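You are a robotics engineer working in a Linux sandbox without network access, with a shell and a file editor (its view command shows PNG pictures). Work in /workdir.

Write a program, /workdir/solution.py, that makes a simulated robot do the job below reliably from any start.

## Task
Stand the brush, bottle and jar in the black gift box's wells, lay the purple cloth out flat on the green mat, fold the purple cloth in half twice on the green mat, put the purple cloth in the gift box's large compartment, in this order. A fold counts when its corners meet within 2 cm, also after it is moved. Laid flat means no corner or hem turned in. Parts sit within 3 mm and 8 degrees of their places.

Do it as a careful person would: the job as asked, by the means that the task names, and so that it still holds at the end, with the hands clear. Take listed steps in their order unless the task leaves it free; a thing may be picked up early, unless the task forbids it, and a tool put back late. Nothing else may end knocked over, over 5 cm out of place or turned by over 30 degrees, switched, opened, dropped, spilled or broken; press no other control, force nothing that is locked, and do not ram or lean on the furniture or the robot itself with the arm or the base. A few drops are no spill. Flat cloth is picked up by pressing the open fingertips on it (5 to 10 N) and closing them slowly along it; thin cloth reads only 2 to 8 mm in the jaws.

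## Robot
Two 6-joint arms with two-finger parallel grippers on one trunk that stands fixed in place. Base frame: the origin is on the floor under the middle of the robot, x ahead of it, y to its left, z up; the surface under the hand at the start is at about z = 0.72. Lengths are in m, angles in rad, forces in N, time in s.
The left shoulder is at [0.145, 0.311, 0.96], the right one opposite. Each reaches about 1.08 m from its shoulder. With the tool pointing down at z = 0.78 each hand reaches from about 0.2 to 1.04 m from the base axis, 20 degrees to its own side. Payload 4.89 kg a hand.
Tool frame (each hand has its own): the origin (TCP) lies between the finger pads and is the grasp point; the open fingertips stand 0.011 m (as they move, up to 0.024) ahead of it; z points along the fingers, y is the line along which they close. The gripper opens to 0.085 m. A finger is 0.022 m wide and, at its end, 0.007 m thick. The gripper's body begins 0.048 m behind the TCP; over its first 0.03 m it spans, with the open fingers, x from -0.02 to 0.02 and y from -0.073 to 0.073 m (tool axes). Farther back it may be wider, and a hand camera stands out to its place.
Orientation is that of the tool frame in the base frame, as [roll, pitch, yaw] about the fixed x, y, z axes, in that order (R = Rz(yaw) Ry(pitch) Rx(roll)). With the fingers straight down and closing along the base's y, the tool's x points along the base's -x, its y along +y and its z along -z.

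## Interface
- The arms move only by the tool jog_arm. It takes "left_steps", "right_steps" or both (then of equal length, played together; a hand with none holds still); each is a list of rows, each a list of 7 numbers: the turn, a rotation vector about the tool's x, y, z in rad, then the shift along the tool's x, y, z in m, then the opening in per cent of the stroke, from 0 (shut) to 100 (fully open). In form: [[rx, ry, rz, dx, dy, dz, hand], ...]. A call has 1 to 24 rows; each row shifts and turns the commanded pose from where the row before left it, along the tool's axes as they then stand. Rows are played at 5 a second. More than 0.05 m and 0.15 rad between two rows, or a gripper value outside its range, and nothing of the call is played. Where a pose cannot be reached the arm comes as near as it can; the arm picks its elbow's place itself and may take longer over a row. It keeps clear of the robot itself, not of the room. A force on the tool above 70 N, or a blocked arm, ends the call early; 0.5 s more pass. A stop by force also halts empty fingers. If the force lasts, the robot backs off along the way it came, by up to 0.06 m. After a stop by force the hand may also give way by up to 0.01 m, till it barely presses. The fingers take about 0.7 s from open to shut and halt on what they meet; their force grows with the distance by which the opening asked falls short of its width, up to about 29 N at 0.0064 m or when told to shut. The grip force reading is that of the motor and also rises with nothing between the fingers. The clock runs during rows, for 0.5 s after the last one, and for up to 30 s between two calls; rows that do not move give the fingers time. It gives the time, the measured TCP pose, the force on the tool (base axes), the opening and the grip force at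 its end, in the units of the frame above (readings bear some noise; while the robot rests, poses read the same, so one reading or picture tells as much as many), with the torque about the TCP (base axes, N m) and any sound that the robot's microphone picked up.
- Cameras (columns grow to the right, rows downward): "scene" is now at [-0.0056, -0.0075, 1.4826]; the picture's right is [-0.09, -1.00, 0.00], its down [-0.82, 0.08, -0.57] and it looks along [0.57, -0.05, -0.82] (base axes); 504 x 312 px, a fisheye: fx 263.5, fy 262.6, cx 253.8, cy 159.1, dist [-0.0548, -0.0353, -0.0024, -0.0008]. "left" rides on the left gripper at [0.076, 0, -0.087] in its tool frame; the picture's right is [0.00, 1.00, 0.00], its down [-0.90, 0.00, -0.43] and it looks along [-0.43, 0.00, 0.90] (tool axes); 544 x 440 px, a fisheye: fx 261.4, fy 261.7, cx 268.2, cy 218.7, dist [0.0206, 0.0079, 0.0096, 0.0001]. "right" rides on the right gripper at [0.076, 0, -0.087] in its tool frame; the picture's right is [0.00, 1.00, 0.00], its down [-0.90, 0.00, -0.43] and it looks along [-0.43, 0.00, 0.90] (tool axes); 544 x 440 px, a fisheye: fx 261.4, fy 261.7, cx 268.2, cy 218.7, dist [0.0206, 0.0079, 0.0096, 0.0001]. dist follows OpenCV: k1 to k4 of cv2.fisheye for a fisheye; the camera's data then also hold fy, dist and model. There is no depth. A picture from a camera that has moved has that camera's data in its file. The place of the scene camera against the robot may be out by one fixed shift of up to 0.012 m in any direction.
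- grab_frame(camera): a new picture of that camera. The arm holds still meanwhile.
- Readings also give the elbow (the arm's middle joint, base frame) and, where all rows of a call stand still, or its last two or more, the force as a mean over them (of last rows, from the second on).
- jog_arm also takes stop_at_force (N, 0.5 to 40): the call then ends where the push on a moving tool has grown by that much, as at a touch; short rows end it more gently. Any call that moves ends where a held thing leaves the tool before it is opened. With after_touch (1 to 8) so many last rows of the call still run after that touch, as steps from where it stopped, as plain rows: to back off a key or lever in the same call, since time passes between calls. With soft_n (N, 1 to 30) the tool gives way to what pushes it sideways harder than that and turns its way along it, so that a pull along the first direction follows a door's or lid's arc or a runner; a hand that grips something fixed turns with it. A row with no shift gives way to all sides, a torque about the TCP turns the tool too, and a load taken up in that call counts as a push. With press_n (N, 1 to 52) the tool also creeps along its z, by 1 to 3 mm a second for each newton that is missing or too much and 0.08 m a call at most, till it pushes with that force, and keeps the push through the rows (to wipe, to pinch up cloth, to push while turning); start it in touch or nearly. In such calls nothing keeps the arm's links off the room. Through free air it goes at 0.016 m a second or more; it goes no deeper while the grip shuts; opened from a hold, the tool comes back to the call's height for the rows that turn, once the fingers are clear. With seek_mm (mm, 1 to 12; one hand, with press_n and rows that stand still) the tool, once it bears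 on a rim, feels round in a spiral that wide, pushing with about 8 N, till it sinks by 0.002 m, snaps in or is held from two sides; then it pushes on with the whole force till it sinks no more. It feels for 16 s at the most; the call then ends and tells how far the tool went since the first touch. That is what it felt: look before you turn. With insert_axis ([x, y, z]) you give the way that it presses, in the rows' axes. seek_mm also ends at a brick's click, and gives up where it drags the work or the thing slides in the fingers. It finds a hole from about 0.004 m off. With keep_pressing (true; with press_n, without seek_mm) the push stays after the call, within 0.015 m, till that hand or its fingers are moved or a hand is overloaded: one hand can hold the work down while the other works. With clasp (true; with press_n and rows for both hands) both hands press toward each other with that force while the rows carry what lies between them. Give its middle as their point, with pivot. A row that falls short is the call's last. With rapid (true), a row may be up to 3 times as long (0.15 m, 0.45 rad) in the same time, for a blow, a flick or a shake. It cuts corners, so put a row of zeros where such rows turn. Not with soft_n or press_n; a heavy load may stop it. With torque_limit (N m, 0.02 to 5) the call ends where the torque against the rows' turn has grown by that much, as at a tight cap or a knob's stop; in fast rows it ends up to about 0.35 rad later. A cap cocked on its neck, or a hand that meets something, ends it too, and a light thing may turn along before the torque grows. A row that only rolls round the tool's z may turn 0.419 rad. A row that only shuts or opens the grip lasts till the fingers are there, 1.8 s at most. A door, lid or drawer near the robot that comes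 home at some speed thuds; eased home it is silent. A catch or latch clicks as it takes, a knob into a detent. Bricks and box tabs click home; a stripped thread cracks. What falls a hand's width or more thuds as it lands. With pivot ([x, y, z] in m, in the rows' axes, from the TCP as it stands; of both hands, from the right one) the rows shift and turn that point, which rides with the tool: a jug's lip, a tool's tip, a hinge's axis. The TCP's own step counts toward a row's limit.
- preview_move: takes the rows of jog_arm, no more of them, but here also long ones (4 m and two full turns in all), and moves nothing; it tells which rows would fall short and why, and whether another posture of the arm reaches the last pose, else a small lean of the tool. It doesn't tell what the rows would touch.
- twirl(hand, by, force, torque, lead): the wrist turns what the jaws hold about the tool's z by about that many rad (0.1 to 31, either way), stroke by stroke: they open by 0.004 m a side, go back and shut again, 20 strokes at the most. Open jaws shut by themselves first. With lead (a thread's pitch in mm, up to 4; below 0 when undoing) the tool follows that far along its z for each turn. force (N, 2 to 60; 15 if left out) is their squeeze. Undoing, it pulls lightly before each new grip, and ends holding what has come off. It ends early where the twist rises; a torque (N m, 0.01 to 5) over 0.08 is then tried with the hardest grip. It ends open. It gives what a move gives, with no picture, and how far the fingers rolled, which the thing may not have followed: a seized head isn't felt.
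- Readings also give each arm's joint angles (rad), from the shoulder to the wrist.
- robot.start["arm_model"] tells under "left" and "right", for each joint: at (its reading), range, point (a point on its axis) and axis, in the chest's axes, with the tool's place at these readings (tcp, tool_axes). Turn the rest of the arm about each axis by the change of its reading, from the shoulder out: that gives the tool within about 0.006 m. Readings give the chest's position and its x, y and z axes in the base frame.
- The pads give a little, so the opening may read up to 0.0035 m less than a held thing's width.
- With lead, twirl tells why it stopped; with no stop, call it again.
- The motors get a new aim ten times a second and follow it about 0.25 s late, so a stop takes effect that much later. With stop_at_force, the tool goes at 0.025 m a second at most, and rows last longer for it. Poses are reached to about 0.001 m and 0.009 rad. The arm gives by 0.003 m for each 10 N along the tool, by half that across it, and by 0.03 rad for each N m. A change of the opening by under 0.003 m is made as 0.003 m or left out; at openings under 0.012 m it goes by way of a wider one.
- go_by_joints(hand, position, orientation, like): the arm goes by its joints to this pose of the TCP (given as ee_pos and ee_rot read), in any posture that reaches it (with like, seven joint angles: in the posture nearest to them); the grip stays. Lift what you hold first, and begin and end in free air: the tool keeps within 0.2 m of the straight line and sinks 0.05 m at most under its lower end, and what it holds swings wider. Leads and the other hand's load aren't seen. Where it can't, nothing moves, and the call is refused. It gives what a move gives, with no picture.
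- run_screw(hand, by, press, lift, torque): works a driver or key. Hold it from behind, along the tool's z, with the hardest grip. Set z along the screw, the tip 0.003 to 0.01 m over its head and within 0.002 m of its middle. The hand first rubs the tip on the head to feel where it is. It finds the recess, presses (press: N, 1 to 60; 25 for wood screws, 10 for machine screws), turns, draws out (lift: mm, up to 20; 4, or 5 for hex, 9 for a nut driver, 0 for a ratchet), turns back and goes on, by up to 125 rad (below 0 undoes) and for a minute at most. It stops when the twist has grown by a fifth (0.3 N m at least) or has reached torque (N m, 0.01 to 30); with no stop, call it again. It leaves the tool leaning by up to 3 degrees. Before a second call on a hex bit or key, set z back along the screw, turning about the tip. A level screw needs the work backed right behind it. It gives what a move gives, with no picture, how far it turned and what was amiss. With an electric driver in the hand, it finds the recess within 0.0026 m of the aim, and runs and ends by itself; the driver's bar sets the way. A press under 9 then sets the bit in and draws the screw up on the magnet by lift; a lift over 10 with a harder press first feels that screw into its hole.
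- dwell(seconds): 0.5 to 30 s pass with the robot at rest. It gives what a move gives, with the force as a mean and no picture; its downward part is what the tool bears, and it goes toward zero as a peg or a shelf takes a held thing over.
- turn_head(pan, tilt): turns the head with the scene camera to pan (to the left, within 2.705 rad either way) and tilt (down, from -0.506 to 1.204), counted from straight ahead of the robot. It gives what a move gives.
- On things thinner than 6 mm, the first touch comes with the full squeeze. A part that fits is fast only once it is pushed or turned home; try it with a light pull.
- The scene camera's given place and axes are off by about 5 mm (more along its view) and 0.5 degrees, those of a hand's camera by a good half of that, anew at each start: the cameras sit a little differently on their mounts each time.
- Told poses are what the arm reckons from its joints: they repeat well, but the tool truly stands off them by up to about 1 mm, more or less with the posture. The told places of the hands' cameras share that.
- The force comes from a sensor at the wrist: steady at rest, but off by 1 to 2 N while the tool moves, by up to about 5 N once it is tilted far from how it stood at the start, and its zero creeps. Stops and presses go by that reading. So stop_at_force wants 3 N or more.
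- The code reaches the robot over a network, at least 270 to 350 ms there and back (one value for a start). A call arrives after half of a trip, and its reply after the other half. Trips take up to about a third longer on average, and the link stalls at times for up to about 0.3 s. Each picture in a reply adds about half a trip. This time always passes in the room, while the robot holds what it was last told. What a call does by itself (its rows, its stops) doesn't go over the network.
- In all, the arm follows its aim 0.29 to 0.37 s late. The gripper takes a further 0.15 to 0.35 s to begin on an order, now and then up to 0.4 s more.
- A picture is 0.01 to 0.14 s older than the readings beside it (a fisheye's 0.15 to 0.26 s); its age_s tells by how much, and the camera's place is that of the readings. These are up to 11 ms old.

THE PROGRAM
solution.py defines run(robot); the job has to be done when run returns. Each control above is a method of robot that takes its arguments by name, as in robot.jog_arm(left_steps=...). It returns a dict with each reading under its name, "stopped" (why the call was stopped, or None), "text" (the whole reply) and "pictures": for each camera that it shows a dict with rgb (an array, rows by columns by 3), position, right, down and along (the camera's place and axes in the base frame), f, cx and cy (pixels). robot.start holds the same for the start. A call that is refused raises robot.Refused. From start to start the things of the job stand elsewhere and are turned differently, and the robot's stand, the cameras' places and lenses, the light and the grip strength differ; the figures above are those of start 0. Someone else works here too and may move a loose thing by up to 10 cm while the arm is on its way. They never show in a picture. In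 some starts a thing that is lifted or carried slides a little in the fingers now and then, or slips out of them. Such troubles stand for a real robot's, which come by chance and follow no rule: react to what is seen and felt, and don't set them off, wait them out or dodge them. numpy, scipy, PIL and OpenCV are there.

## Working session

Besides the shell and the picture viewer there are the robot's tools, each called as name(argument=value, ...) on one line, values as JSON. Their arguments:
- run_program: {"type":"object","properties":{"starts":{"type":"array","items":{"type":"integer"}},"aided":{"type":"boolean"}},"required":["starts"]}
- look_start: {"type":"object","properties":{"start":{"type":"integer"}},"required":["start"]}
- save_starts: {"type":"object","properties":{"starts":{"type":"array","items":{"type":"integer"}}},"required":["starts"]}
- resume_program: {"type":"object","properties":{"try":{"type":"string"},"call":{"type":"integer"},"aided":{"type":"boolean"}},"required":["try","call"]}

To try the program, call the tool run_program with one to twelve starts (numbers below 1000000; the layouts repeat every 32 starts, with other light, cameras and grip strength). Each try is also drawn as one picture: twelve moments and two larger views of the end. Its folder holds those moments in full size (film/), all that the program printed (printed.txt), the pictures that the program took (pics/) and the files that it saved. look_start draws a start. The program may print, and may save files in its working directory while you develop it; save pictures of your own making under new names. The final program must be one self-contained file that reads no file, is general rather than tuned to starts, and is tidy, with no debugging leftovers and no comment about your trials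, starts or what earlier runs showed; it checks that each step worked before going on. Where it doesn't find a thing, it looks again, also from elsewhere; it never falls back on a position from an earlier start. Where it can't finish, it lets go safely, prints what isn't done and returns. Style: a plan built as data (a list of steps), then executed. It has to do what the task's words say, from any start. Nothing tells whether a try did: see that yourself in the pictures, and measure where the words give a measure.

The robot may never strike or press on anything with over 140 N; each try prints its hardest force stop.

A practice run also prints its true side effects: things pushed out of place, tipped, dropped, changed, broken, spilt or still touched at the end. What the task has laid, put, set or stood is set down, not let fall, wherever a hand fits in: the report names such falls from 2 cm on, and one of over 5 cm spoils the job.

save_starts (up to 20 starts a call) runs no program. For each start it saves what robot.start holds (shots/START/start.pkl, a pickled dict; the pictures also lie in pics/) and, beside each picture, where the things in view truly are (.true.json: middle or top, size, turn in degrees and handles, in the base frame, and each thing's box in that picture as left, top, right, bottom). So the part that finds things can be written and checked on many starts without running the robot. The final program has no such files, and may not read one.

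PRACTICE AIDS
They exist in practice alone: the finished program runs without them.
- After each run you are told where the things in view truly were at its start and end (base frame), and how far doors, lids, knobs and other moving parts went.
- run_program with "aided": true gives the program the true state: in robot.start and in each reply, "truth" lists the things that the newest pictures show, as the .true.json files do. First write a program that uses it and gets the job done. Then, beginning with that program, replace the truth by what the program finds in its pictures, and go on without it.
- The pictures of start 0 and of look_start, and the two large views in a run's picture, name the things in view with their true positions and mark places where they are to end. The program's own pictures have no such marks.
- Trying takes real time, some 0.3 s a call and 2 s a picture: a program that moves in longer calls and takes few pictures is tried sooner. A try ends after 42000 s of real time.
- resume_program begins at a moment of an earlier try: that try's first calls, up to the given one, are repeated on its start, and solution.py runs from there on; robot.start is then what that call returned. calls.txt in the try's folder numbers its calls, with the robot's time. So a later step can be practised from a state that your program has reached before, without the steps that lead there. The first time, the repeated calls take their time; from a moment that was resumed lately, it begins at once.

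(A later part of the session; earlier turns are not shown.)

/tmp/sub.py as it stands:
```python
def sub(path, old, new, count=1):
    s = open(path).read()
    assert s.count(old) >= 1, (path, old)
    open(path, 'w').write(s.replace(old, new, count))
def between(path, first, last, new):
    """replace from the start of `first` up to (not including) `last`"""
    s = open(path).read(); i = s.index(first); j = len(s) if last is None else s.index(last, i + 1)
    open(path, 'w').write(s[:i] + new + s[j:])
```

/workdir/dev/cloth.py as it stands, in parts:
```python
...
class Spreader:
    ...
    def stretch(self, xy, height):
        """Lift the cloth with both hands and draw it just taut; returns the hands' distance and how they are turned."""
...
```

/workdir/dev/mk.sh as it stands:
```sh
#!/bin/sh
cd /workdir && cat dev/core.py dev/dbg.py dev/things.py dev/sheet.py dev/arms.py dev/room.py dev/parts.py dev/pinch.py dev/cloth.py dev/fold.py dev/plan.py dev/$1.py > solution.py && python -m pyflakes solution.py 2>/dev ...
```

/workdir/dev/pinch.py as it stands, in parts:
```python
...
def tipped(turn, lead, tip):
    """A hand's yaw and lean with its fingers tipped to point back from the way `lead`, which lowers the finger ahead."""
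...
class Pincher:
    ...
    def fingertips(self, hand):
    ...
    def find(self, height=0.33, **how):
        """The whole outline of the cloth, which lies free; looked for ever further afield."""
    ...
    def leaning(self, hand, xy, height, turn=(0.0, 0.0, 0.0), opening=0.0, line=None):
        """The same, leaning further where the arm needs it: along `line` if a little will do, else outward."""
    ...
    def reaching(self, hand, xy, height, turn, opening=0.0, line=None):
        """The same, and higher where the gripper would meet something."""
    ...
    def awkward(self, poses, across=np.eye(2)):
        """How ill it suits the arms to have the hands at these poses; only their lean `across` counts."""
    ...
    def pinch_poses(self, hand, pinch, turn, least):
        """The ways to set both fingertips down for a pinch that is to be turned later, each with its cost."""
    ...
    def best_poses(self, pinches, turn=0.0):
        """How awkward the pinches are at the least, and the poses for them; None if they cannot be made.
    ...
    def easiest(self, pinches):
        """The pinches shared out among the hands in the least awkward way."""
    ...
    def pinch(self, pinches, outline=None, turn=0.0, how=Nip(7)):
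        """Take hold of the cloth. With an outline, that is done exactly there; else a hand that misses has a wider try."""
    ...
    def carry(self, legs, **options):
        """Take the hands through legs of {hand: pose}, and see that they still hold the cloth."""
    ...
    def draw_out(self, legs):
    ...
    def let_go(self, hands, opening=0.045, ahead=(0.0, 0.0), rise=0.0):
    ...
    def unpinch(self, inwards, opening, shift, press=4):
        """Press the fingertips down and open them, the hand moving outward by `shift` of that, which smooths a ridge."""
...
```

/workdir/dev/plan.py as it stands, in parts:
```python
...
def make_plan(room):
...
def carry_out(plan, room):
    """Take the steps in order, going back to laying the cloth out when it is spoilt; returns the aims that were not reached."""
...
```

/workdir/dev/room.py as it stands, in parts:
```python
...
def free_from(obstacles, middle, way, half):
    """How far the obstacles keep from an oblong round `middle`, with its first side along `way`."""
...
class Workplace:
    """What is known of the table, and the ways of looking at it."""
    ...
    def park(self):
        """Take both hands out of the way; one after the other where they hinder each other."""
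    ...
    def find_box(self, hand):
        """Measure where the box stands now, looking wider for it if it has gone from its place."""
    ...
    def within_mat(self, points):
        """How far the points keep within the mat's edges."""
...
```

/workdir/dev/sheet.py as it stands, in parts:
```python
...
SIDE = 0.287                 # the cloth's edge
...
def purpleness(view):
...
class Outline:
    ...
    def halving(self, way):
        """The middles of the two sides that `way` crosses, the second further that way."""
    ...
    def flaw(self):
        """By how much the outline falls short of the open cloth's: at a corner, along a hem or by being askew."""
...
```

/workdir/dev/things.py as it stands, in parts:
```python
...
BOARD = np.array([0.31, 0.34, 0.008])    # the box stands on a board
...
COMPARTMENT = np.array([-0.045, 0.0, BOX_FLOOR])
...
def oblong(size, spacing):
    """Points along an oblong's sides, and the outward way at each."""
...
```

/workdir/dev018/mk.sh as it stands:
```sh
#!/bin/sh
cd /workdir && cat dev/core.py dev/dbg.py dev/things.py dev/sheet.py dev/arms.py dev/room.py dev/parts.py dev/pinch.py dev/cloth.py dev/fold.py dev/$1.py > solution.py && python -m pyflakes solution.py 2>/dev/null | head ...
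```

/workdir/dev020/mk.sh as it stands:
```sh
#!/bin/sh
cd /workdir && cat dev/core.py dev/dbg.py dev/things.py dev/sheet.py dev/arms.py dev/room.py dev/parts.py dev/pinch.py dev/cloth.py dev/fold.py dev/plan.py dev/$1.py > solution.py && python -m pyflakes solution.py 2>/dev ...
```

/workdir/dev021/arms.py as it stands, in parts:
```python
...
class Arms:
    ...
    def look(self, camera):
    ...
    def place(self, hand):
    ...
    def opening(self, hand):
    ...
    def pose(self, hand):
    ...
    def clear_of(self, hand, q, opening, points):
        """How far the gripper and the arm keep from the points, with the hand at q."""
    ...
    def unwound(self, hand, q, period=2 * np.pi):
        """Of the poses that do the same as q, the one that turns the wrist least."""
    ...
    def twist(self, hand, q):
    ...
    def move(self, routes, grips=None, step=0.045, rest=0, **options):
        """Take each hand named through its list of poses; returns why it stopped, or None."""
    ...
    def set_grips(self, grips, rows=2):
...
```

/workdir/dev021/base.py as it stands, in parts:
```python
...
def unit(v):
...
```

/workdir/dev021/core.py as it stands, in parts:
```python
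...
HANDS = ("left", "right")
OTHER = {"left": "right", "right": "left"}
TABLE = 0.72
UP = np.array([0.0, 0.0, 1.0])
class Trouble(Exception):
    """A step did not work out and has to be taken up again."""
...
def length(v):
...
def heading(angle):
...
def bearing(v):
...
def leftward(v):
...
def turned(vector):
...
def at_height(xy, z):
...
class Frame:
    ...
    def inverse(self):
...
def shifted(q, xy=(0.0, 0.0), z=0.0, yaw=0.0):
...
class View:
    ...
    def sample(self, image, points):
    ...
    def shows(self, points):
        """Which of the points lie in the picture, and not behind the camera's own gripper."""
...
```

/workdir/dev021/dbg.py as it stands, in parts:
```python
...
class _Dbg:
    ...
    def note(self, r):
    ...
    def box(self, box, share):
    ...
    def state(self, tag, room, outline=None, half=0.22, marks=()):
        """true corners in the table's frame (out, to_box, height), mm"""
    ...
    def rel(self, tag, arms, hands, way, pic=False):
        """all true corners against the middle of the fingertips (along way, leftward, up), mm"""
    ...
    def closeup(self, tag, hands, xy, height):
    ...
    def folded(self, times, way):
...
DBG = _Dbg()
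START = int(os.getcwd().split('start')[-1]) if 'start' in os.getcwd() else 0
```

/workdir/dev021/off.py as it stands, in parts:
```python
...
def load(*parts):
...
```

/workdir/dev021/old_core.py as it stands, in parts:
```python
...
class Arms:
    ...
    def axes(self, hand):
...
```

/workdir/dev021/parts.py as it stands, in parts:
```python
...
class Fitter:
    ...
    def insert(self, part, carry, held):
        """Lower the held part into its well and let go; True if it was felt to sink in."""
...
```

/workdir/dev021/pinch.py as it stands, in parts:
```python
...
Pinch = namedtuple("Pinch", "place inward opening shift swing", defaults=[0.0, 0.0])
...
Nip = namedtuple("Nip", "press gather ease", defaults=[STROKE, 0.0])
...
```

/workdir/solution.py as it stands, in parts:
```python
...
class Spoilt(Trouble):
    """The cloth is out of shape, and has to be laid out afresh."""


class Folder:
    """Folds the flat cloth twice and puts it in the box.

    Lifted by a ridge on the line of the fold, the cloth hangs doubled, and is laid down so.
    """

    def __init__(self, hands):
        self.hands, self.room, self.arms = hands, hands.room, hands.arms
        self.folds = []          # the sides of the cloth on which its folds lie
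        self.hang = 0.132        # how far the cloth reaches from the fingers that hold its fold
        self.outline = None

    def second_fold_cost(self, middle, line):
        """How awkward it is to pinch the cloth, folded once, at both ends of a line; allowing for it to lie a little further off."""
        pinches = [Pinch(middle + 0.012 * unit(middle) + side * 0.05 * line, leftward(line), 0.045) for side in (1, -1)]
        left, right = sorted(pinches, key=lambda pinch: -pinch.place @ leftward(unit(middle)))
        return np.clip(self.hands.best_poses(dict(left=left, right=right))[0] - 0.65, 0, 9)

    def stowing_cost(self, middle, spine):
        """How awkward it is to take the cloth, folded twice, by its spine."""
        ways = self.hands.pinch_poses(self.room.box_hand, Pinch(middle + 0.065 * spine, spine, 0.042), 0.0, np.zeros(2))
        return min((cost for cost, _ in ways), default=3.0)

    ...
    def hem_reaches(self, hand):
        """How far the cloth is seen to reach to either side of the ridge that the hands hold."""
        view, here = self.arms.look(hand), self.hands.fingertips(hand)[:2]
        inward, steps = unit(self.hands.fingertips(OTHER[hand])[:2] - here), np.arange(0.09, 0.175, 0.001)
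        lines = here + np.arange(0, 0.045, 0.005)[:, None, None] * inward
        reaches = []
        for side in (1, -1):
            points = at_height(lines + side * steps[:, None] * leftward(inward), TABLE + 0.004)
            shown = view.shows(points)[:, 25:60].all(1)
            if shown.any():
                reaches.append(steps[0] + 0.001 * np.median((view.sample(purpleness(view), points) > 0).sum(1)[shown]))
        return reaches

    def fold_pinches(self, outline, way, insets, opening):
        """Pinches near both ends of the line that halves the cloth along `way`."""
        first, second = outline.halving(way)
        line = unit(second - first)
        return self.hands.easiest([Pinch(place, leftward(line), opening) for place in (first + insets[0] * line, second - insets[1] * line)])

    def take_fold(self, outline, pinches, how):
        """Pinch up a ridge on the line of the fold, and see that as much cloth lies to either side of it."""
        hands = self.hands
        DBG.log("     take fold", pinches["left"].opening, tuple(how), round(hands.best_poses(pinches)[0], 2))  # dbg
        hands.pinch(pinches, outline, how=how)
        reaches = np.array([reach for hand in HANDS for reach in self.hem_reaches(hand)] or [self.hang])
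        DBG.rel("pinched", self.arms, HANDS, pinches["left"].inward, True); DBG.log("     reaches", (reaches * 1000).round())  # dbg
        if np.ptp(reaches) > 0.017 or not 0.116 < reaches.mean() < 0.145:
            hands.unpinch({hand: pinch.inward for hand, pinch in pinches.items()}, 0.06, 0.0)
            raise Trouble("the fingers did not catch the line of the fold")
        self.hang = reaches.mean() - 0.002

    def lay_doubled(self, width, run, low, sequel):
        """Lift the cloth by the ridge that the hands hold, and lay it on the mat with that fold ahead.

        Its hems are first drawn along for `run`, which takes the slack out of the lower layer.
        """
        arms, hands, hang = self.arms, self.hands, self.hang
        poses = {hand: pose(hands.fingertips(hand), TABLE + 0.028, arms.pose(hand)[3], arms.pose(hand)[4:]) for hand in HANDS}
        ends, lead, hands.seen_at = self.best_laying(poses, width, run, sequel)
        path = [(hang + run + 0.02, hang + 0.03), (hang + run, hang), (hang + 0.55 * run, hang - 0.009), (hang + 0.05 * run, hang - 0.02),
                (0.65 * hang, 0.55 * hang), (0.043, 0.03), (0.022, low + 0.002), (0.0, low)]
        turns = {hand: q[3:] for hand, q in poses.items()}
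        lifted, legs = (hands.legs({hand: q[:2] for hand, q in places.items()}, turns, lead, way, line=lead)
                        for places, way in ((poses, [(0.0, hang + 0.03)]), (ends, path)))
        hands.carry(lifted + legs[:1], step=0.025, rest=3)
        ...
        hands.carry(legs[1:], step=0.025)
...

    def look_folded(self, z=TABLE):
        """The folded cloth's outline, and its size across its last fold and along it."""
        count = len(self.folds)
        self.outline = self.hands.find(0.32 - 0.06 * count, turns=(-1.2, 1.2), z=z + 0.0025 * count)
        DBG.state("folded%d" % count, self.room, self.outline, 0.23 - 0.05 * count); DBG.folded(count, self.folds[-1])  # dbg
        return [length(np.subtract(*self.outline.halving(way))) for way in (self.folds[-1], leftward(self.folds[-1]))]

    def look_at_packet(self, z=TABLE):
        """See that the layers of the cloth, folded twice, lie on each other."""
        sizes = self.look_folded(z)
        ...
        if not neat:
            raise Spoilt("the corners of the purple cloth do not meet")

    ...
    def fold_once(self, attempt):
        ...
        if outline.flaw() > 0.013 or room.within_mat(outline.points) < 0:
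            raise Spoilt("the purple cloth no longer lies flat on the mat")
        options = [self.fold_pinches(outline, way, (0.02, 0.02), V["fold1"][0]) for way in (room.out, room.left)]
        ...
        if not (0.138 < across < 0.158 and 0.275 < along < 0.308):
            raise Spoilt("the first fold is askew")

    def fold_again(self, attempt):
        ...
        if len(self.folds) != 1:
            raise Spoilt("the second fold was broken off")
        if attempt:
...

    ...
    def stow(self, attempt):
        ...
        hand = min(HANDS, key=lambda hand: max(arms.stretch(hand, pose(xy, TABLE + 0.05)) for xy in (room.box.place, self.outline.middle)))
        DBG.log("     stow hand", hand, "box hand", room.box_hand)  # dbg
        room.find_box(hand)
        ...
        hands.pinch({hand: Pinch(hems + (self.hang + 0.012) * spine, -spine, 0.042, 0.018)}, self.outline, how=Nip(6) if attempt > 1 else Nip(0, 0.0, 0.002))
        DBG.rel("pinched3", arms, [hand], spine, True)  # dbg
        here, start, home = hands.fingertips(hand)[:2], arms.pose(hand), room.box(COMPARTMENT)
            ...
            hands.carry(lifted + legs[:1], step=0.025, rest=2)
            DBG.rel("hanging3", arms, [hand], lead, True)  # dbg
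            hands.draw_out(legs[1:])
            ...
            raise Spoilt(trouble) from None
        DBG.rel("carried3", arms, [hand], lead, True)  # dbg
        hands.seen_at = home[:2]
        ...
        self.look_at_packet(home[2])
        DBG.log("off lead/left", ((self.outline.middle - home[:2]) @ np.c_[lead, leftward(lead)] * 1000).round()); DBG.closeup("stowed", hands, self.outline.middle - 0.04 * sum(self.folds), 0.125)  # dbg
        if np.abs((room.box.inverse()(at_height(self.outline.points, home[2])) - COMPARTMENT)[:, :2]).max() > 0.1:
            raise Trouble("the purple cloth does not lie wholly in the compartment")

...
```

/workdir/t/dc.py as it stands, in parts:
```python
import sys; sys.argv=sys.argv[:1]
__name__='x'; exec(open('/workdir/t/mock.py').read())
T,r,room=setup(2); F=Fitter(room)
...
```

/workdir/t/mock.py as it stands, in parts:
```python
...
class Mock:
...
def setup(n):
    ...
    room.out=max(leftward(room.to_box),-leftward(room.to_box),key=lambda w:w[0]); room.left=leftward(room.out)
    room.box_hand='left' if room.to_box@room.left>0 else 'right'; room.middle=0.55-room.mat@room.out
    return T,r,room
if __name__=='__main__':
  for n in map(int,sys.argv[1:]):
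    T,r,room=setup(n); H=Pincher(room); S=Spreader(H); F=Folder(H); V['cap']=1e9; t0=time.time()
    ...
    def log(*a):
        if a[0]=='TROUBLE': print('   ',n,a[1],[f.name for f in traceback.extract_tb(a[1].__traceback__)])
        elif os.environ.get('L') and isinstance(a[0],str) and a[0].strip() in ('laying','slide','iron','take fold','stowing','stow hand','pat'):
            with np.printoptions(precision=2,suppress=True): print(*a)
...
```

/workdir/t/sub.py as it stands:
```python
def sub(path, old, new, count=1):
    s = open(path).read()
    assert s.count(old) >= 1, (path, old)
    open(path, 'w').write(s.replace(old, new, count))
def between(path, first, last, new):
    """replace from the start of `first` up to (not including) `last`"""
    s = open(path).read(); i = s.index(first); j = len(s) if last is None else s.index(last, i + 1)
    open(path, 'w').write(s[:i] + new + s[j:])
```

```bash
cd /workdir && cat > dev/fold.py <<'EOF'

# ---------------------------------------------------------------- folding and stowing the cloth

class Spoilt(Trouble):
    """The cloth is out of shape, and has to be laid out afresh."""


class Folder:
    """Folds the flat cloth twice and puts it in the box.

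    Lifted by a ridge on the line of the fold, the cloth hangs doubled, and is laid down so. The fingers are
    tipped back as they lay it, for the cloth keeps a sharp bend.
    """

    def __init__(self, hands):
        self.hands, self.room, self.arms = hands, hands.room, hands.arms
        self.folds = []          # the sides of the cloth on which its folds lie
        self.hang = 0.132        # how far the cloth reaches from the fingers that hold its fold
        self.tip = 0.0           # how far the fingers were tipped as they laid the last fold
        self.outline = None

    def second_fold_cost(self, middle, line, tip):
        """How awkward it is to pinch the cloth, folded once, at both ends of a line; allowing for it to lie a little further off."""
        pinches = [Pinch(middle + 0.012 * unit(middle) + side * 0.05 * line, leftward(line), 0.05) for side in (1, -1)]
        left, right = sorted(pinches, key=lambda pinch: -pinch.place @ leftward(unit(middle)))
        return np.clip(self.hands.best_poses(dict(left=left, right=right))[0] - 0.65, 0, 9)

    def stowing_cost(self, middle, spine, tip):
        """How awkward it is to take the cloth, folded twice, by its spine."""
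        ways = self.hands.pinch_poses(self.room.box_hand, Pinch(middle + 0.07 * spine, -spine, 0.04, tip=tip), 0.0, np.zeros(2))
        return min((cost for cost, _ in ways), default=3.0)

    def warping(self, places, height, turns, lead, tip):
        """How ill the arms can hold a ridge over these places, turned and tipped so."""
        turns = {hand: tipped(turn, lead, tip) for hand, turn in turns.items()}
        leg = {hand: self.hands.leaning(hand, xy, height, turns[hand], line=lead) for hand, xy in places.items()}
        leans = [q[4:] - turns[hand][1:] for hand, q in leg.items()]
        return sum(4 * abs(lean @ leftward(lead)) + 1.5 * max(lean @ lead, 0) for lean in leans) + self.hands.awkward(leg, leftward(lead))

    def best_laying(self, places, turns, width, run, most, sequel):
        """Where the hands are to end as they lay the held cloth down, the way to lead it, their tip, and its middle's place.

        `sequel` tells how well that suits the step that follows.
        """
        room, options, best = self.room, [], (np.inf,)
        between, obstacles = np.mean(list(places.values()), 0), room.obstacles()
        for side, *offset in itertools.product((1, -1), np.linspace(-0.132, 0.132, 12), np.linspace(-0.14, 0.14, 11)):
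            lead, spot = side * leftward(unit(places["left"] - between)), room.spot(*offset)
            inside = room.within_mat(spot + [a * SIDE / 4 * lead + b * width / 2 * leftward(lead) for a in (1, -1) for b in (1, -1)])
            free = free_from(obstacles, spot - lead * run / 2, lead, (SIDE / 4 + 0.02 + run / 2, width / 2))
            cost = 25 * max(0.03 - inside, 0) + 200 * max(0.012 - inside, 0) + 40 * max(0.03 - free, 0) + 0.5 * length(spot - room.HANDY * room.out)
            options += [(cost + 1.5 * (most - tip), lead, tip, spot) for tip in {most, most / 2, 0.0}]
        for cost, lead, tip, spot in sorted(options, key=lambda each: each[0]):
            ends = {hand: xy + spot + lead * (self.hang - SIDE / 4) - between for hand, xy in places.items()}
            starts = {hand: xy - lead * (self.hang + run) for hand, xy in ends.items()}
            for extra in (lambda: self.warping(ends, 0.003, turns, lead, tip), lambda: 0.7 * self.warping(starts, self.hang, turns, lead, 0.0),
                          lambda: sequel(spot, lead, tip)):
                cost += extra() if cost < best[0] - 0.05 else 0.05
            if cost < best[0] - 0.05:
                best = (cost, ends, lead, tip, spot)
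        DBG.log("     laying", round(best[0], 2), "lead", best[2], "tip", best[3], "at", best[4])  # dbg
        return best[1:]

    def hem_reaches(self, hand):
        """How far the cloth is seen to reach to either side of the ridge that the hands hold."""
        view, here = self.arms.look(hand), self.hands.fingertips(hand)[:2]
        inward, steps = unit(self.hands.fingertips(OTHER[hand])[:2] - here), np.arange(0.09, 0.175, 0.001)
        lines = here + np.arange(0, 0.045, 0.005)[:, None, None] * inward
        reaches = []
        for side in (1, -1):
            points = at_height(lines + side * steps[:, None] * leftward(inward), TABLE + 0.004)
            shown = view.shows(points)[:, 25:60].all(1)
            if shown.any():
                reaches.append(steps[0] + 0.001 * np.median((view.sample(purpleness(view), points) > 0).sum(1)[shown]))
        return reaches

    def fold_pinches(self, outline, way, insets, opening):
        """Pinches near both ends of the line that halves the cloth along `way`."""
        first, second = outline.halving(way)
        line = unit(second - first)
        return self.hands.easiest([Pinch(place, leftward(line), opening) for place in (first + insets[0] * line, second - insets[1] * line)])

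    def take_fold(self, outline, pinches, how):
        """Pinch up a ridge on the line of the fold, and see that as much cloth lies to either side of it."""
        hands = self.hands
        DBG.log("     take fold", pinches["left"].opening, tuple(how), round(hands.best_poses(pinches)[0], 2))  # dbg
        hands.pinch(pinches, outline, how=how)
        reaches = np.array([reach for hand in HANDS for reach in self.hem_reaches(hand)] or [self.hang])
        DBG.rel("pinched", self.arms, HANDS, pinches["left"].inward, True); DBG.log("     reaches", (reaches * 1000).round())  # dbg
        if np.ptp(reaches) > 0.017 or not 0.12 < reaches.mean() < 0.145:
            hands.unpinch({hand: pinch.inward for hand, pinch in pinches.items()}, 0.06, 0.0)
            raise Trouble("the fingers did not catch the line of the fold")
        self.hang = reaches.mean() - 0.002

    def lay_doubled(self, width, run, low, most, sequel):
        """Lift the cloth by the ridge that the hands hold, and lay it on the mat with that fold ahead.

        Its hems are first drawn along for `run`, which takes the slack out of the lower layer.
        """
        arms, hands, hang = self.arms, self.hands, self.hang
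        places, turns = {hand: hands.fingertips(hand)[:2] for hand in HANDS}, {hand: arms.pose(hand)[3:] for hand in HANDS}
        ends, lead, tip, hands.seen_at = self.best_laying(places, turns, width, run, most, sequel)
        low = max(0.002, low - 0.007 * np.sin(tip))
        path = [(hang + run + 0.02, hang + 0.03), (hang + run, hang), (hang + 0.55 * run, hang - 0.009, 0.2 * tip),
                (hang + 0.05 * run, hang - 0.02, 0.5 * tip), (0.65 * hang, 0.55 * hang, 0.9 * tip), (0.043, 0.03, tip),
                (0.022, low + 0.002, tip), (0.0, low, tip)]
        lifted, legs = hands.legs(places, turns, lead, [(0.0, hang + 0.03)], line=lead), hands.legs(ends, turns, lead, path, line=lead)
        hands.carry(lifted + legs[:1], step=0.025, rest=3)
        DBG.rel("hanging", arms, HANDS, lead, True)  # dbg
        hands.carry(legs[1:], step=0.025)
        DBG.rel("carried", arms, HANDS, lead, True); DBG.log("       lean", [(arms.pose(hand)[4:] @ np.c_[lead, leftward(lead)]).round(2) for hand in HANDS], [hands.fingertips(hand).round(4) for hand in HANDS])  # dbg
        self.folds, self.tip = self.folds + [lead], tip
        return ends, turns

    def look_folded(self, z=TABLE):
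        """The folded cloth's outline, and its size across its last fold and along it."""
        count = len(self.folds)
        self.outline = self.hands.find(0.32 - 0.06 * count, turns=(-1.2, 1.2), z=z + 0.0025 * count)
        DBG.state("folded%d" % count, self.room, self.outline, 0.23 - 0.05 * count); DBG.folded(count, self.folds[-1])  # dbg
        return [length(np.subtract(*self.outline.halving(way))) for way in (self.folds[-1], leftward(self.folds[-1]))]

    def look_at_packet(self, z=TABLE):
        """See that the layers of the cloth, folded twice, lie on each other."""
        sizes = self.look_folded(z)
        neat = 0.134 < min(sizes) and max(sizes) < 0.16 and self.outline.gaps.max() < 0.012
        DBG.log("     neat", neat); neat = neat or V["lenient"]  # dbg
        if not neat:
            raise Spoilt("the corners of the purple cloth do not meet")

    def fold_once(self, attempt):
        room, hands = self.room, self.hands
        self.folds, outline = [], hands.find()
        DBG.state("flat", room, outline, 0.18)  # dbg
        if outline.flaw() > (0.013 if attempt else 0.02) or room.within_mat(outline.points) < 0:
            raise Spoilt("the purple cloth no longer lies flat on the mat")
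        options = [self.fold_pinches(outline, way, (0.02, 0.02), 0.046) for way in (room.out, room.left)]
        self.take_fold(outline, options[hands.best_poses(options[0])[1] is None], Nip(7, 0.026, 0.0045 / (1 + attempt)))
        ends, turns = self.lay_doubled(SIDE, 0.09, 0.004, 0.68, self.second_fold_cost)
        if V["iron"]:
            self.arms.set_grips(dict.fromkeys(HANDS, 0.014))
            self.arms.move({hand: [leg[hand] for leg in hands.legs(ends, turns, self.folds[0], [(-0.018, 0.005, self.tip)], opening=0.014, line=self.folds[0])] for hand in HANDS}, step=0.008)
            legs = hands.legs(ends, turns, self.folds[0], [(-0.02, 0.005), (-0.02, 0.0035), (-0.05, 0.0035), (-0.05, 0.05)], opening=0.04, line=self.folds[0])
            self.arms.move({hand: [leg[hand] for leg in legs] for hand in HANDS}, dict.fromkeys(HANDS, 0.04), step=0.012)
        else:
            hands.let_go(HANDS, 0.014, 0.04 * self.folds[0], 0.003)
        across, along = self.look_folded()
        if not (0.138 < across < 0.158 and 0.275 < along < 0.308):
            raise Spoilt("the first fold is askew")

    def fold_again(self, attempt):
        hands = self.hands
        if len(self.folds) != 1:
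            raise Spoilt("the second fold was broken off")
        if attempt:
            self.look_folded()
        pinches = self.fold_pinches(self.outline, self.folds[0], (0.026, 0.02), V["fold2"][0])
        self.take_fold(self.outline, pinches, Nip(*V["fold2"][1:]))
        self.lay_doubled(SIDE / 2, 0.125, 0.006, V["tip"], self.stowing_cost)
        hands.let_go(HANDS, 0.02, 0.004 * self.folds[1])
        self.look_at_packet()
        DBG.closeup("fold2", hands, self.outline.middle - 0.05 * sum(self.folds), 0.07)  # dbg

    def best_stowing(self, hand, held, hang, aside):
        """Where in the compartment the fingers that hold the spine are to end, their yaw and lean, their tip, and the turn."""
        room, arms, hands = self.room, self.arms, self.hands
        home, obstacles, options = room.box(COMPARTMENT), room.obstacles(), []
        floor = home[2] - TABLE
        for quarter, margin in itertools.product(range(4), (0.069, 0.078)):
            lead = heading(bearing(room.box.axes[:, 0]) + quarter * np.pi / 2)
            turn = bearing(lead) - bearing(self.folds[1])
            finish = home[:2] + (hang - margin) * lead + aside * leftward(lead)
            holding = np.append(arms.unwound(hand, pose(finish, TABLE, held[0] + turn))[3], turned(UP * turn)[:2, :2] @ held[1:])
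            first = hands.reaching(hand, finish - 0.18 * lead, 0.16, holding, line=lead)
            for tip in np.linspace(0, V["box tip"], 4):
                last = hands.leaning(hand, finish, floor + 0.005, tipped(holding, lead, tip), line=lead)
                free = min(arms.clear_of(hand, shifted(last, z=z), opening, obstacles) for opening, z in ((0.0, 0.0), (0.02, 0.002)))
                cost = sum(length(q[4:]) + 2 * abs((q[4:] - holding[1:]) @ leftward(lead)) for q in (first,)) \
                    + 3 * abs((last[4:] - holding[1:]) @ leftward(lead)) + max(last[4:] @ lead, -V["box tip"]) + 0.2 * abs(holding[0] - held[0]) \
                    + 2 * max(arms.twist(hand, last) - 2.5, 0) + 3 * (quarter == 2) + 200 * max(0.004 - free, 0) + 10 * margin + 0.01 * tip
                options.append((cost, finish, holding, tip, turn, quarter, margin, free, last[4:] @ lead))
        best = min(options, key=lambda each: each[0])
        DBG.log("     stowing", round(best[0], 2), "tip", np.round(best[3:], 3))  # dbg
        return best[1:5]

    def take_spine(self, hand, attempt):
        """Take the packet by its spine, the outer finger sliding under it; returns its hems' middle and the hand's tip."""
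        hems, edge = self.outline.halving(self.folds[1])
        spine = self.folds[1] = unit(edge - hems)
        ahead, tip, how = (0.013, self.tip, Nip(0, 0.0, 0.002)) if attempt < 2 else (-0.009, 0.11, Nip(5))
        self.hands.pinch({hand: Pinch(hems + (self.hang + ahead) * spine, -spine, 0.04, 0.02, 0.0, tip)}, self.outline, how=how)
        return hems, tip

    def stow(self, attempt):
        room, arms, hands = self.room, self.arms, self.hands
        hand = min(HANDS, key=lambda hand: max(arms.stretch(hand, pose(xy, TABLE + 0.05)) for xy in (room.box.place, self.outline.middle)))
        DBG.log("     stow hand", hand, "box hand", room.box_hand)  # dbg
        room.find_box(hand)
        if attempt:
            self.look_at_packet()
        hems, tip = self.take_spine(hand, attempt)
        DBG.rel("pinched3", arms, [hand], self.folds[1], True)  # dbg
        here, home, spine = hands.fingertips(hand)[:2], room.box(COMPARTMENT), self.folds[1]
        hang, floor, held = (here - hems) @ spine, home[2] - TABLE, tipped(arms.pose(hand)[3:], spine, -tip)
        lifted = hands.legs({hand: here}, {hand: held}, spine, [(0.3 * hang, 0.7 * hang, 0.3 * tip), (0.5 * hang, hang + 0.02), (0.5 * hang, hang + 0.12)])
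        finish, holding, tip, turn = self.best_stowing(hand, held, hang, (here - hems) @ leftward(spine))
        self.folds = [turned(UP * turn)[:2, :2] @ fold for fold in self.folds]
        lead, wall, low = self.folds[1], hang + 0.026, 0.007 - 0.007 * np.sin(tip)
        path = [(wall + 0.03, hang + 0.11, 0.0), (wall + 0.03, hang + 0.025, 0.0), (wall - 0.015, hang, 0.3), (wall - 0.05, 0.75 * hang, 0.7),
                (0.048, 0.032, 1.0), (0.018, low + 0.005, 1.0), (0.0, low, 1.0)]
        legs = hands.legs({hand: finish}, {hand: holding}, lead, [(back, floor + height, share * tip) for back, height, share in path], line=lead)
        try:
            hands.carry(lifted + legs[:1], step=0.025, rest=2)
            DBG.rel("hanging3", arms, [hand], lead, True)  # dbg
            hands.draw_out(legs[1:])
        except Trouble as trouble:
            raise Spoilt(trouble) from None
        DBG.rel("carried3", arms, [hand], lead, True)  # dbg
        hands.seen_at = home[:2]
        hands.let_go([hand], max(arms.opening(hand) + 0.011, 0.014), 0.002 * lead, 0.002)
        self.look_at_packet(home[2])
        DBG.log("off lead/left", ((self.outline.middle - home[:2]) @ np.c_[lead, leftward(lead)] * 1000).round()); DBG.closeup("stowed", hands, self.outline.middle - 0.04 * sum(self.folds), 0.125)  # dbg
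        if np.abs((room.box.inverse()(at_height(self.outline.points, home[2])) - COMPARTMENT)[:, :2]).max() > 0.1:
            raise Spoilt("the purple cloth does not lie wholly in the compartment")
EOF
cat > dev/e17.py <<'EOF'

ORDER = [32, 37, 38, 40, 41, 43, 44, 46, 47, 49, 51, 53]
K = ORDER.index(START) if START in ORDER else 0


def variant(k):
    tip = [0.6, 0.35, 0.0, 0.6, 0.35, 0.6, 0.6, 0.35, 0.0, 0.6, 0.35, 0.0][k % 12]
    return {"budget": 520, "cap": 1e9, "edge": k % 2, "lenient": True, "iron": k // 2 % 2, "tip": tip, "box tip": min(tip, 0.45),
            "fold2": (0.05, 10, 0.026, 0.0078)}


V = variant(K)


def run(robot):
    DBG.log(V)
    try:
        room = Workplace(robot)
        DBG.arms = room.arms; DBG.note(robot.start)
        plan = make_plan(room)
        DBG.log("undone", carry_out(plan, room))
        for cycle in range(2):
            if time.time() - DBG.t0 > 4300:
                break
            V.update(variant(K + 1 + cycle), budget=330, cap=1e9)
            DBG.log("CYCLE", V)
            DBG.log("undone", carry_out(plan[5:9], room))
        room.park()
    except (Trouble, SystemExit) as t:
        DBG.log('END', t)
    except Exception:
        DBG.log(traceback.format_exc()); print('crash')
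    DBG.log('real', time.time() - DBG.t0)
EOF
python - <<'EOF'
import sys; sys.path.insert(0,'t')
from sub import *
sub('t/mock.py',"room.middle=0.55-room.mat@room.out\n","room.middle=0.55-room.mat@room.out\n    bd=T.get('care set board'); c=np.array(bd.get('centre',bd.get('top'))[:2]) if bd else room.mat+0.39*room.to_box\n    room.board=at_height(c+oblong(BOARD[:2],0.005)[0]@np.array([room.to_box,room.out]),TABLE+0.008)\n")
EOF
grep -n "def board_edge" -A22 dev/things.py; grep -n "def oblong" -A10 dev/things.py; python - <<'EOF'
import json,glob
for f in glob.glob('/workdir/shots/0/pics/*.true.json')[:1]:
    j=json.load(open(f))
    for t in (j if isinstance(j,list) else j['things']): print({k:v for k,v in t.items() if k!='box'})
EOF
```

```text
110:def board_edge(views, near):
111-    """Points along the edge of the board: the oblong of its size that is least like the blue table."""
112-    chart, warmth, best = Chart(near, 0.42, 0.005, TABLE + BOARD[2]), [], (-np.inf,)
113-    for view in views:
114-        red, blue, _ = view.tints()
115-        warmth.append(view.shows(chart.points) * view.sample(np.clip(red - blue + 0.3, 0, 0.3) * (red > -0.15), chart.points))
116-    around = Chart((0, 0), 0.2525, chart.cell).points + chart.cell / 2
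117-    for yaw in np.radians(np.arange(0, 180, 3)):
118-        beyond = (np.abs(around @ turned(UP * yaw)) - BOARD / 2)[..., :2].max(-1)
119-        pattern = np.select([beyond > 0.02, beyond > 0, beyond > -0.02], [0.0, -1.0, 1.0], 0.1)
120-        _, score, _, cell = cv2.minMaxLoc(cv2.matchTemplate(np.float32(np.max(warmth, 0)), np.float32(pattern), cv2.TM_CCORR))
121-        if score > best[0]:
122-            best = (score, Frame(at_height(chart.place(np.add(cell, len(pattern) // 2)), chart.z), turned(UP * yaw)))
123-    return best[1](at_height(oblong(BOARD[:2], 0.01)[0], 0.0))
124-
125-
126-def box_closely(views, guess, filled):
127-    """The box's frame fitted to its edges in the views, and the share of the edges that were found."""
128-    points, ways = box_edges(filled)
129-    lights = [view.tints()[2] for view in views]
130-
131-    def moved(change):
132-        return guess.nudged(np.array([change[0], change[1], 0, 0, 0, change[2]]))
68:def oblong(size, spacing):
69-    """Points along an oblong's sides, and the outward way at each."""
70-    points, ways = [], []
71-    for way in np.array([(1, 0), (0, 1), (-1, 0), (0, -1)]):
72-        reach = abs(leftward(way) @ size) / 2 - spacing / 2
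73-        for along in np.linspace(-reach, reach, int(2 * reach / spacing) + 1):
74-            points.append(way * np.asarray(size) / 2 + along * leftward(way))
75-            ways.append(way)
76-    return np.array(points), np.array(ways, float)
77-
78-
{'name': 'black gift box', 'centre': [0.73, 0.13, 0.743], 'size': [0.29, 0.2, 0.03], 'yaw': 90.0, 'tilt': 0, 'foot_top_z': [0.728, 0.758]}
{'name': 'velvet brush', 'centre': [0.896, -0.034, 0.742], 'size': [0.034, 0.1, 0.03], 'yaw': 61.0, 'tilt': 10, 'foot_top_z': [0.72, 0.763]}
{'name': 'cleaner bottle', 'centre': [0.88, 0.171, 0.766], 'size': [0.032, 0.032, 0.076], 'yaw': -15.0, 'tilt': 0, 'foot_top_z': [0.728, 0.804]}
{'name': 'purple cloth', 'centre': [0.537, -0.596, 0.741], 'corners': [[0.581, -0.542, 0.73], [0.448, -0.575, 0.739], [0.419, -0.675, 0.73], [0.626, -0.63, 0.748]], 'top_z': 0.797, 'own_corners': [[0.641, -0.587, 0.721], [0.548, -0.605, 0.721], [0.419, -0.675, 0.73], [0.581, -0.542, 0.73]], 'lies_open': 0.18}
{'name': 'green mat', 'top': [0.76, -0.26, 0.72], 'size': [0.44, 0.42], 'yaw': 90.0}
{'name': "gift box's large compartment", 'top': [0.73, 0.085, 0.732], 'size': [0.19, 0.19], 'yaw': 90.0}
{'name': 'paperback book', 'centre': [0.528, 0.63, 0.93], 'size': [0.13, 0.198, 0.024], 'yaw': 90.0, 'tilt': 0, 'foot_top_z': [0.918, 0.942]}
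{'name': 'paperback book', 'centre': [0.533, 0.632, 0.906], 'size': [0.13, 0.198, 0.024], 'yaw': 94.0, 'tilt': 0, 'foot_top_z': [0.894, 0.918]}
{'name': 'paperback book', 'centre': [0.528, 0.627, 0.879], 'size': [0.11, 0.178, 0.03], 'yaw': 91.0, 'tilt': 0, 'foot_top_z': [0.864, 0.894]}
{'name': 'paperback book', 'centre': [0.528, 0.628, 0.852], 'size': [0.13, 0.198, 0.024], 'yaw': 91.0, 'tilt': 0, 'foot_top_z': [0.84, 0.864]}
{'name': 'orange t-shirt', 'centre': [0.459, 0.352, 0.752], 'corners': [[0.51, 0.453, 0.724], [0.342, 0.305, 0.728], [0.415, 0.253, 0.722], [0.559, 0.423, 0.723]], 'top_z': 0.831, 'own_corners': [[0.455, 0.431, 0.721], [0.463, 0.359, 0.721], [0.361, 0.303, 0.721], [0.536, 0.407, 0.721]], 'lies_open': 0.2, 'neck': [0.437, 0.268, 0.725]}
```

```bash
cd /workdir && grep -l "care set board" shots/*/pics/*.true.json | wc -l; python - <<'EOF'
import json,glob
for n in (0,4,9,19,31):
  seen=set()
  for f in glob.glob(f'/workdir/shots/{n}/pics/*.true.json'):
    j=json.load(open(f))
    for t in (j if isinstance(j,list) else j['things']):
        if t['name'] not in seen and t['name'] not in ('paperback book',):
            seen.add(t['name'])
            if t['name'] not in ('black gift box','velvet brush','cleaner bottle','purple cloth','stylus gel jar',"gift box's large compartment") and 'well' not in t['name']: print(n,t['name'],t.get('centre',t.get('top')),t.get('size'),t.get('yaw'),t.get('top_z'))
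EOF
cat t/bd.py | head -30
```

```text
66
0 green mat [0.76, -0.26, 0.72] [0.44, 0.42] 90.0 None
0 orange t-shirt [0.459, 0.352, 0.752] None None 0.831
4 green mat [0.44, 0.01, 0.72] [0.44, 0.42] -90.0 None
4 care set board [0.458, -0.366, 0.724] [0.31, 0.34, 0.008] -93.0 None
4 orange t-shirt [0.741, -0.602, 0.752] None None 0.831
9 green mat [0.44, 0.01, 0.72] [0.44, 0.42] -90.0 None
9 orange t-shirt [0.741, -0.602, 0.752] None None 0.831
9 care set board [0.456, -0.357, 0.724] [0.31, 0.34, 0.008] -95.0 None
19 green mat [0.81, -0.36, 0.72] [0.44, 0.42] 90.0 None
19 orange t-shirt [0.509, 0.252, 0.752] None None 0.831
31 green mat [0.587, 0.035, 0.72] [0.44, 0.42] -45.0 None
import sys,time; sys.path.insert(0,'/workdir/dev')
from off import *
N=load('core','things','sheet'); globals().update(N)
exec('''
def board_roughly(views, near):
    """Where the pale wooden border of the board fits best."""
    chart = Chart(near, 0.42, 0.005, TABLE + BOARD)
    wood = []
    for view in views:
        red, blue, _ = view.tints()
        wood.append(view.shows(chart.points) * view.sample(np.clip(red - blue + 0.3, 0, 0.3) * (red > -0.15), chart.points))
    wood, best = np.max(wood, 0).astype(np.float32), (-np.inf, None)
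    around = Chart((0, 0), 0.2525, chart.cell).points[..., :2] + chart.cell / 2
    for yaw in np.radians(np.arange(0, 180, 3)):
        beyond = (np.abs(around @ turned(UP * yaw)[:2, :2]) - BOARD_SIZE / 2).max(-1)
        pattern = np.select([beyond > 0.02, beyond > 0, beyond > -0.02], [0.0, -1.0, 1.0], 0.1).astype(np.float32)
        _, score, _, cell = cv2.minMaxLoc(cv2.matchTemplate(wood, pattern, cv2.TM_CCORR))
        if score > best[0]:
            best = (score, Frame(at_height(chart.place(np.add(cell, len(pattern) // 2)), TABLE), turned(UP * yaw)))
    return best[1], wood, chart
''',NS); NS['BOARD_SIZE']=np.array([.31,.34])
ims=[];labs=[]
for r in sorted(glob.glob('/workdir/runs/02[01]_*')):
    vs=[pkl_view(f'{r}/d/v{n:03d}.pkl') for n in (1,2,3)]
    T=pkl_view(sorted(glob.glob(r+'/d/v0[23]*.pkl'))[5]).truth
    b,w=T['black gift box'],T.get('care set board')
    f,wood,ch=NS['board_roughly'](vs,np.array(b['centre']))
    print(r[-11:], w and (((f.place-w['centre'])[:2]*1000).round(), round(np.degrees(wrap(bearing(f.axes[:,0])-np.radians(w['yaw']),np.pi/2)))))
    im=vs[2].sample(vs[2].rgb,ch.points).copy()
    cv2.polylines(im,[ch.cells(f(at_height(np.array([(1,1),(-1,1),(-1,-1),(1,-1)])*[.155,.17],0))[:,:2]).round().astype(np.int32)],True,(255,0,0))
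```

```bash
cd /workdir && sh dev/mk.sh e17 && (L=1 timeout 550 python t/mock.py 0 4 19 2>&1 | cut -c1-260)
```

```text
     slide [0.2  0.06] 0.0 0.0 0.0287999999999386
     iron 2 0 0.37
     iron 2 1 0.38
     iron 2 2 0.38
     iron 2 3 0.37
     take fold 0.046 (7, 0.026, 0.0045) 0.36
     laying 0.59 lead [-0.  1.] tip 0.68 at [ 0.75 -0.23]
     take fold 0.05 (10, 0.026, 0.0078) 0.7
     laying 0.67 lead [-1.  0.] tip 0.6 at [ 0.65 -0.15]
     stow hand left box hand left
     stowing 0.24 tip [ 0.45  0.    1.    0.07  0.01 -0.45]
0 ok 0 t 287 flat 0.077 0.12 | iron 0.058 0.20 | f1 0.006 0.68 | f2 0.041 0.62 | stow 0.195 0.60 short 0 work [ 0.54 -0.28] mat [ 0.76 -0.26] [ 0.73 -0.22] 10
     iron 2 0 0.44
     iron 2 1 0.15
     iron 2 2 0.15
     iron 2 3 0.44
     take fold 0.046 (7, 0.026, 0.0045) 0.16
     laying 0.49 lead [-0.  1.] tip 0.68 at [0.48 0.01]
     take fold 0.05 (10, 0.026, 0.0078) 0.65
     laying 0.42 lead [-1.  0.] tip 0.35 at [0.55 0.01]
     stow hand right box hand right
     stowing 0.35 tip [ 0.35 -0.05  3.    0.07  0.01 -0.35]
4 ok 0 t 253 flat 0.373 0.00 | iron 0.058 0.02 | f1 0.021 0.68 | f2 0.041 0.38 | stow 0.269 0.35 short 0.0 work [0.5  0.05] mat [0.44 0.01] [ 0.47 -0.  ] 8
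     iron 2 0 0.31
     iron 1 1 0.15
     iron 1 2 0.12
     iron 2 3 0.31
     take fold 0.046 (7, 0.026, 0.0045) 0.77
     laying 2.79 lead [0. 1.] tip 0.34 at [ 0.77 -0.3 ]
     take fold 0.05 (10, 0.026, 0.0078) 0.89
     laying 1.08 lead [-1.  0.] tip 0.35 at [ 0.7 -0.3]
     stow hand right box hand left
     stowing 0.35 tip [ 0.35 -6.25  1.    0.07  0.01 -0.35]
19 ok 0 t 304 flat 0.062 0.70 | iron 0.059 0.04 | f1 -0.002 0.94 | f2 0.047 1.52 | stow 0.378 0.35 short 0.001 work [ 0.57 -0.44] mat [ 0.81 -0.36] [ 0.76 -0.37] 19
```

```bash
cd /workdir && python - <<'EOF'
import sys; sys.path.insert(0,'t')
from sub import *
sub('t/mock.py',"@np.array([room.to_box,room.out]),TABLE+0.008)","@np.array([heading(np.radians(bd['yaw'])),leftward(heading(np.radians(bd['yaw'])))] if bd else [room.to_box,room.out]),TABLE+0.008)")
EOF
(X=1 timeout 550 python t/mock.py 19 2>&1 | cut -c1-200 | awk 'NR%4==0' | tail -32) ; (timeout 500 python t/mock.py $(seq 0 15) > /tmp/m1.txt 2>&1 & timeout 500 python t/mock.py $(seq 16 31) > /tmp/m2.txt 2>&1; wait); cat /tmp/m1.txt /tmp/m2.txt | cut -c1-150
```

```text
left [ 0.64 -0.47  0.9   0.    0.6  -0.72] -0.0 ['<module>', 'fold_once', 'lay_doubled', 'carry', 'move']
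left [ 0.83 -0.24  0.93 -1.57  0.43 -0.8 ] -0.038 ['<module>', 'fold_again', 'lay_doubled', 'carry', 'move']
left [ 0.89 -0.24  0.96 -1.57  0.83 -1.13] -0.001 ['<module>', 'fold_again', 'lay_doubled', 'carry', 'move']
left [ 0.88 -0.22  0.97 -1.57  0.93 -1.21] -0.003 ['<module>', 'fold_again', 'lay_doubled', 'carry', 'move']
left [ 0.88 -0.24  0.91 -1.57  0.8  -0.72] -0.018 ['<module>', 'fold_again', 'lay_doubled', 'carry', 'move']
19 ok 0 t 304 flat 0.062 0.70 | iron 0.059 0.04 | f1 -0.002 0.94 | f2 0.047 1.52 | stow 0.378 0.35 short 0.001 work [ 0.57 -0.44] mat [ 0.81 -0.36] [ 0.76 -0.37] 20
0 ok 0 t 287 flat 0.077 0.12 | iron 0.058 0.20 | f1 0.006 0.68 | f2 0.041 0.62 | stow 0.195 0.60 short 0 work [ 0.54 -0.28] mat [ 0.76 -0.26] [ 0.73 -
1 ok 0 t 289 flat 0.081 0.22 | iron 0.059 0.32 | f1 0.013 0.72 | f2 0.040 0.48 | stow 0.201 0.40 short 0 work [ 0.56 -0.37] mat [ 0.76 -0.31] [ 0.72 -
2 ok 0 t 292 flat 0.080 0.40 | iron 0.059 0.48 | f1 0.008 0.72 | f2 0.022 0.57 | stow 0.299 0.12 short 0 work [ 0.56 -0.35] mat [ 0.81 -0.31] [ 0.77 -
3 ok 0 t 295 flat 0.080 0.26 | iron 0.059 0.36 | f1 0.014 0.68 | f2 0.041 0.62 | stow 0.268 0.60 short 0 work [ 0.55 -0.35] mat [ 0.76 -0.31] [ 0.73 -
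4 ok 0 t 254 flat 0.393 0.00 | iron 0.058 0.02 | f1 0.021 0.68 | f2 0.041 0.38 | stow 0.269 0.35 short 0.0 work [0.5  0.07] mat [0.44 0.01] [ 0.47 -0.
5 ok 0 t 291 flat 0.079 0.24 | iron 0.059 0.32 | f1 0.007 0.68 | f2 0.041 0.62 | stow 0.164 0.60 short 0 work [ 0.55 -0.31] mat [ 0.76 -0.31] [ 0.73 -
6 ok 0 t 284 flat 0.077 0.00 | iron 0.058 0.02 | f1 0.021 0.68 | f2 0.041 0.62 | stow 0.247 0.60 short 0 work [ 0.5  -0.01] mat [ 0.44 -0.09] [ 0.47 -
7 ok 0 t 256 flat 0.373 0.00 | iron 0.058 0.02 | f1 0.021 0.68 | f2 0.041 0.38 | stow 0.269 0.35 short 0 work [0.5  0.05] mat [0.44 0.01] [ 0.47 -0.  
8 ok 0 t 280 flat 0.076 0.02 | iron 0.058 0.08 | f1 0.011 0.68 | f2 0.041 0.19 | stow 0.318 0.00 short 0 work [ 0.52 -0.23] mat [ 0.76 -0.21] [ 0.73 -
9 ok 0 t 274 flat 0.076 0.00 | iron 0.058 0.02 | f1 0.018 0.68 | f2 0.041 0.62 | stow 0.231 0.60 short 0 work [0.5  0.09] mat [0.44 0.01] [0.47 0.02] 
10 ok 0 t 279 flat 0.076 0.02 | iron 0.058 0.08 | f1 0.018 0.68 | f2 0.041 0.38 | stow 0.260 0.35 short 0 work [ 0.52 -0.23] mat [ 0.76 -0.21] [ 0.73 
11 ok 0 t 287 flat 0.079 0.38 | iron 0.059 0.48 | f1 0.017 0.68 | f2 0.041 0.62 | stow 0.299 0.12 short 0 work [ 0.54 -0.31] mat [ 0.81 -0.31] [ 0.77 
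12 ok 0 t 254 flat 0.336 0.00 | iron 0.058 0.02 | f1 0.022 0.68 | f2 0.041 0.62 | stow 0.231 0.60 short 0.0 work [0.5  0.07] mat [0.44 0.01] [ 0.47 -0
13 ok 0 t 272 flat 0.076 0.00 | iron 0.058 0.02 | f1 0.018 0.68 | f2 0.041 0.38 | stow 0.269 0.35 short 0 work [0.5  0.09] mat [0.44 0.01] [0.47 0.02]
14 ok 0 t 257 flat 0.392 0.00 | iron 0.058 0.02 | f1 0.022 0.68 | f2 0.041 0.15 | stow 0.309 0.00 short 0 work [0.5  0.07] mat [0.44 0.01] [ 0.47 -0. 
15 ok 0 t 295 flat 0.080 0.38 | iron 0.059 0.48 | f1 0.008 0.76 | f2 0.042 0.67 | stow 0.260 0.60 short 0 work [ 0.56 -0.36] mat [ 0.81 -0.26] [ 0.77 
16 ok 0 t 302 flat 0.098 0.48 | iron 0.054 0.61 | f1 0.010 0.77 | f2 0.022 0.83 | stow 0.321 0.35 short 0.003 work [ 0.56 -0.43] mat [ 0.76 -0.41] [ 0
17 ok 0 t 288 flat 0.079 0.21 | iron 0.059 0.28 | f1 0.006 0.68 | f2 0.041 0.62 | stow 0.257 0.60 short 0 work [ 0.55 -0.32] mat [ 0.76 -0.26] [ 0.73 
18 ok 0 t 257 flat 0.393 0.00 | iron 0.058 0.02 | f1 0.022 0.68 | f2 0.041 0.62 | stow 0.231 0.60 short 0 work [0.5  0.07] mat [0.44 0.01] [ 0.47 -0. 
19 ok 0 t 304 flat 0.062 0.70 | iron 0.059 0.04 | f1 -0.002 0.94 | f2 0.047 1.52 | stow 0.378 0.35 short 0.001 work [ 0.57 -0.44] mat [ 0.81 -0.36] [ 
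20 ok 0 t 291 flat 0.080 0.20 | iron 0.059 0.28 | f1 0.017 0.68 | f2 0.041 0.43 | stow 0.276 0.00 short 0 work [ 0.55 -0.35] mat [ 0.76 -0.21] [ 0.73 
21 ok 0 t 254 flat 0.382 0.00 | iron 0.058 0.02 | f1 0.022 0.68 | f2 0.041 0.62 | stow 0.231 0.60 short 0.0 work [0.5  0.07] mat [0.44 0.01] [ 0.47 -0
22 ok 0 t 279 flat 0.076 0.02 | iron 0.058 0.08 | f1 0.018 0.68 | f2 0.041 0.38 | stow 0.260 0.35 short 0 work [ 0.52 -0.23] mat [ 0.76 -0.21] [ 0.73 
23 ok 0 t 302 flat 0.104 0.50 | iron 0.052 0.66 | f1 0.015 0.85 | f2 0.025 0.70 | stow 0.378 0.00 short 0.004 work [ 0.56 -0.45] mat [ 0.76 -0.41] [ 0
24 ok 0 t 287 flat 0.077 0.30 | iron 0.059 0.40 | f1 0.018 0.68 | f2 0.044 0.63 | stow 0.115 0.60 short 0.0 work [ 0.54 -0.28] mat [ 0.81 -0.26] [ 0.7
25 ok 0 t 273 flat 0.076 0.00 | iron 0.058 0.02 | f1 0.025 0.68 | f2 0.041 0.38 | stow 0.336 0.35 short 0 work [ 0.5  -0.01] mat [ 0.44 -0.19] [ 0.47 
26 ok 0 t 294 flat 0.080 0.26 | iron 0.059 0.36 | f1 0.014 0.68 | f2 0.041 0.39 | stow 0.274 0.12 short 0 work [ 0.55 -0.35] mat [ 0.76 -0.31] [ 0.73 
27 ok 0 t 281 flat 0.075 0.03 | iron 0.058 0.08 | f1 0.018 0.68 | f2 0.041 0.62 | stow 0.227 0.60 short 0 work [ 0.5  -0.21] mat [ 0.76 -0.21] [ 0.73 
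28 ok 0 t 297 flat 0.082 0.54 | iron 0.059 0.64 | f1 0.010 0.74 | f2 0.042 0.75 | stow 0.226 0.38 short 0 work [ 0.5  -0.38] mat [ 0.81 -0.36] [ 0.77 
29 ok 0 t 289 flat 0.079 0.24 | iron 0.059 0.32 | f1 0.007 0.68 | f2 0.041 0.62 | stow 0.097 0.60 short 0 work [ 0.55 -0.31] mat [ 0.76 -0.31] [ 0.73 
30 ok 0 t 297 flat 0.082 0.42 | iron 0.057 0.53 | f1 0.016 0.72 | f2 0.023 0.80 | stow 0.294 0.60 short 0.002 work [ 0.52 -0.4 ] mat [ 0.76 -0.36] [ 0
31 ok 0 t 256 flat 0.354 0.00 | iron 0.042 0.02 | f1 0.045 0.68 | f2 0.041 0.54 | stow 0.109 0.78 short 0.0 work [0.56 0.09] mat [0.59 0.04] [0.58 0.0
```

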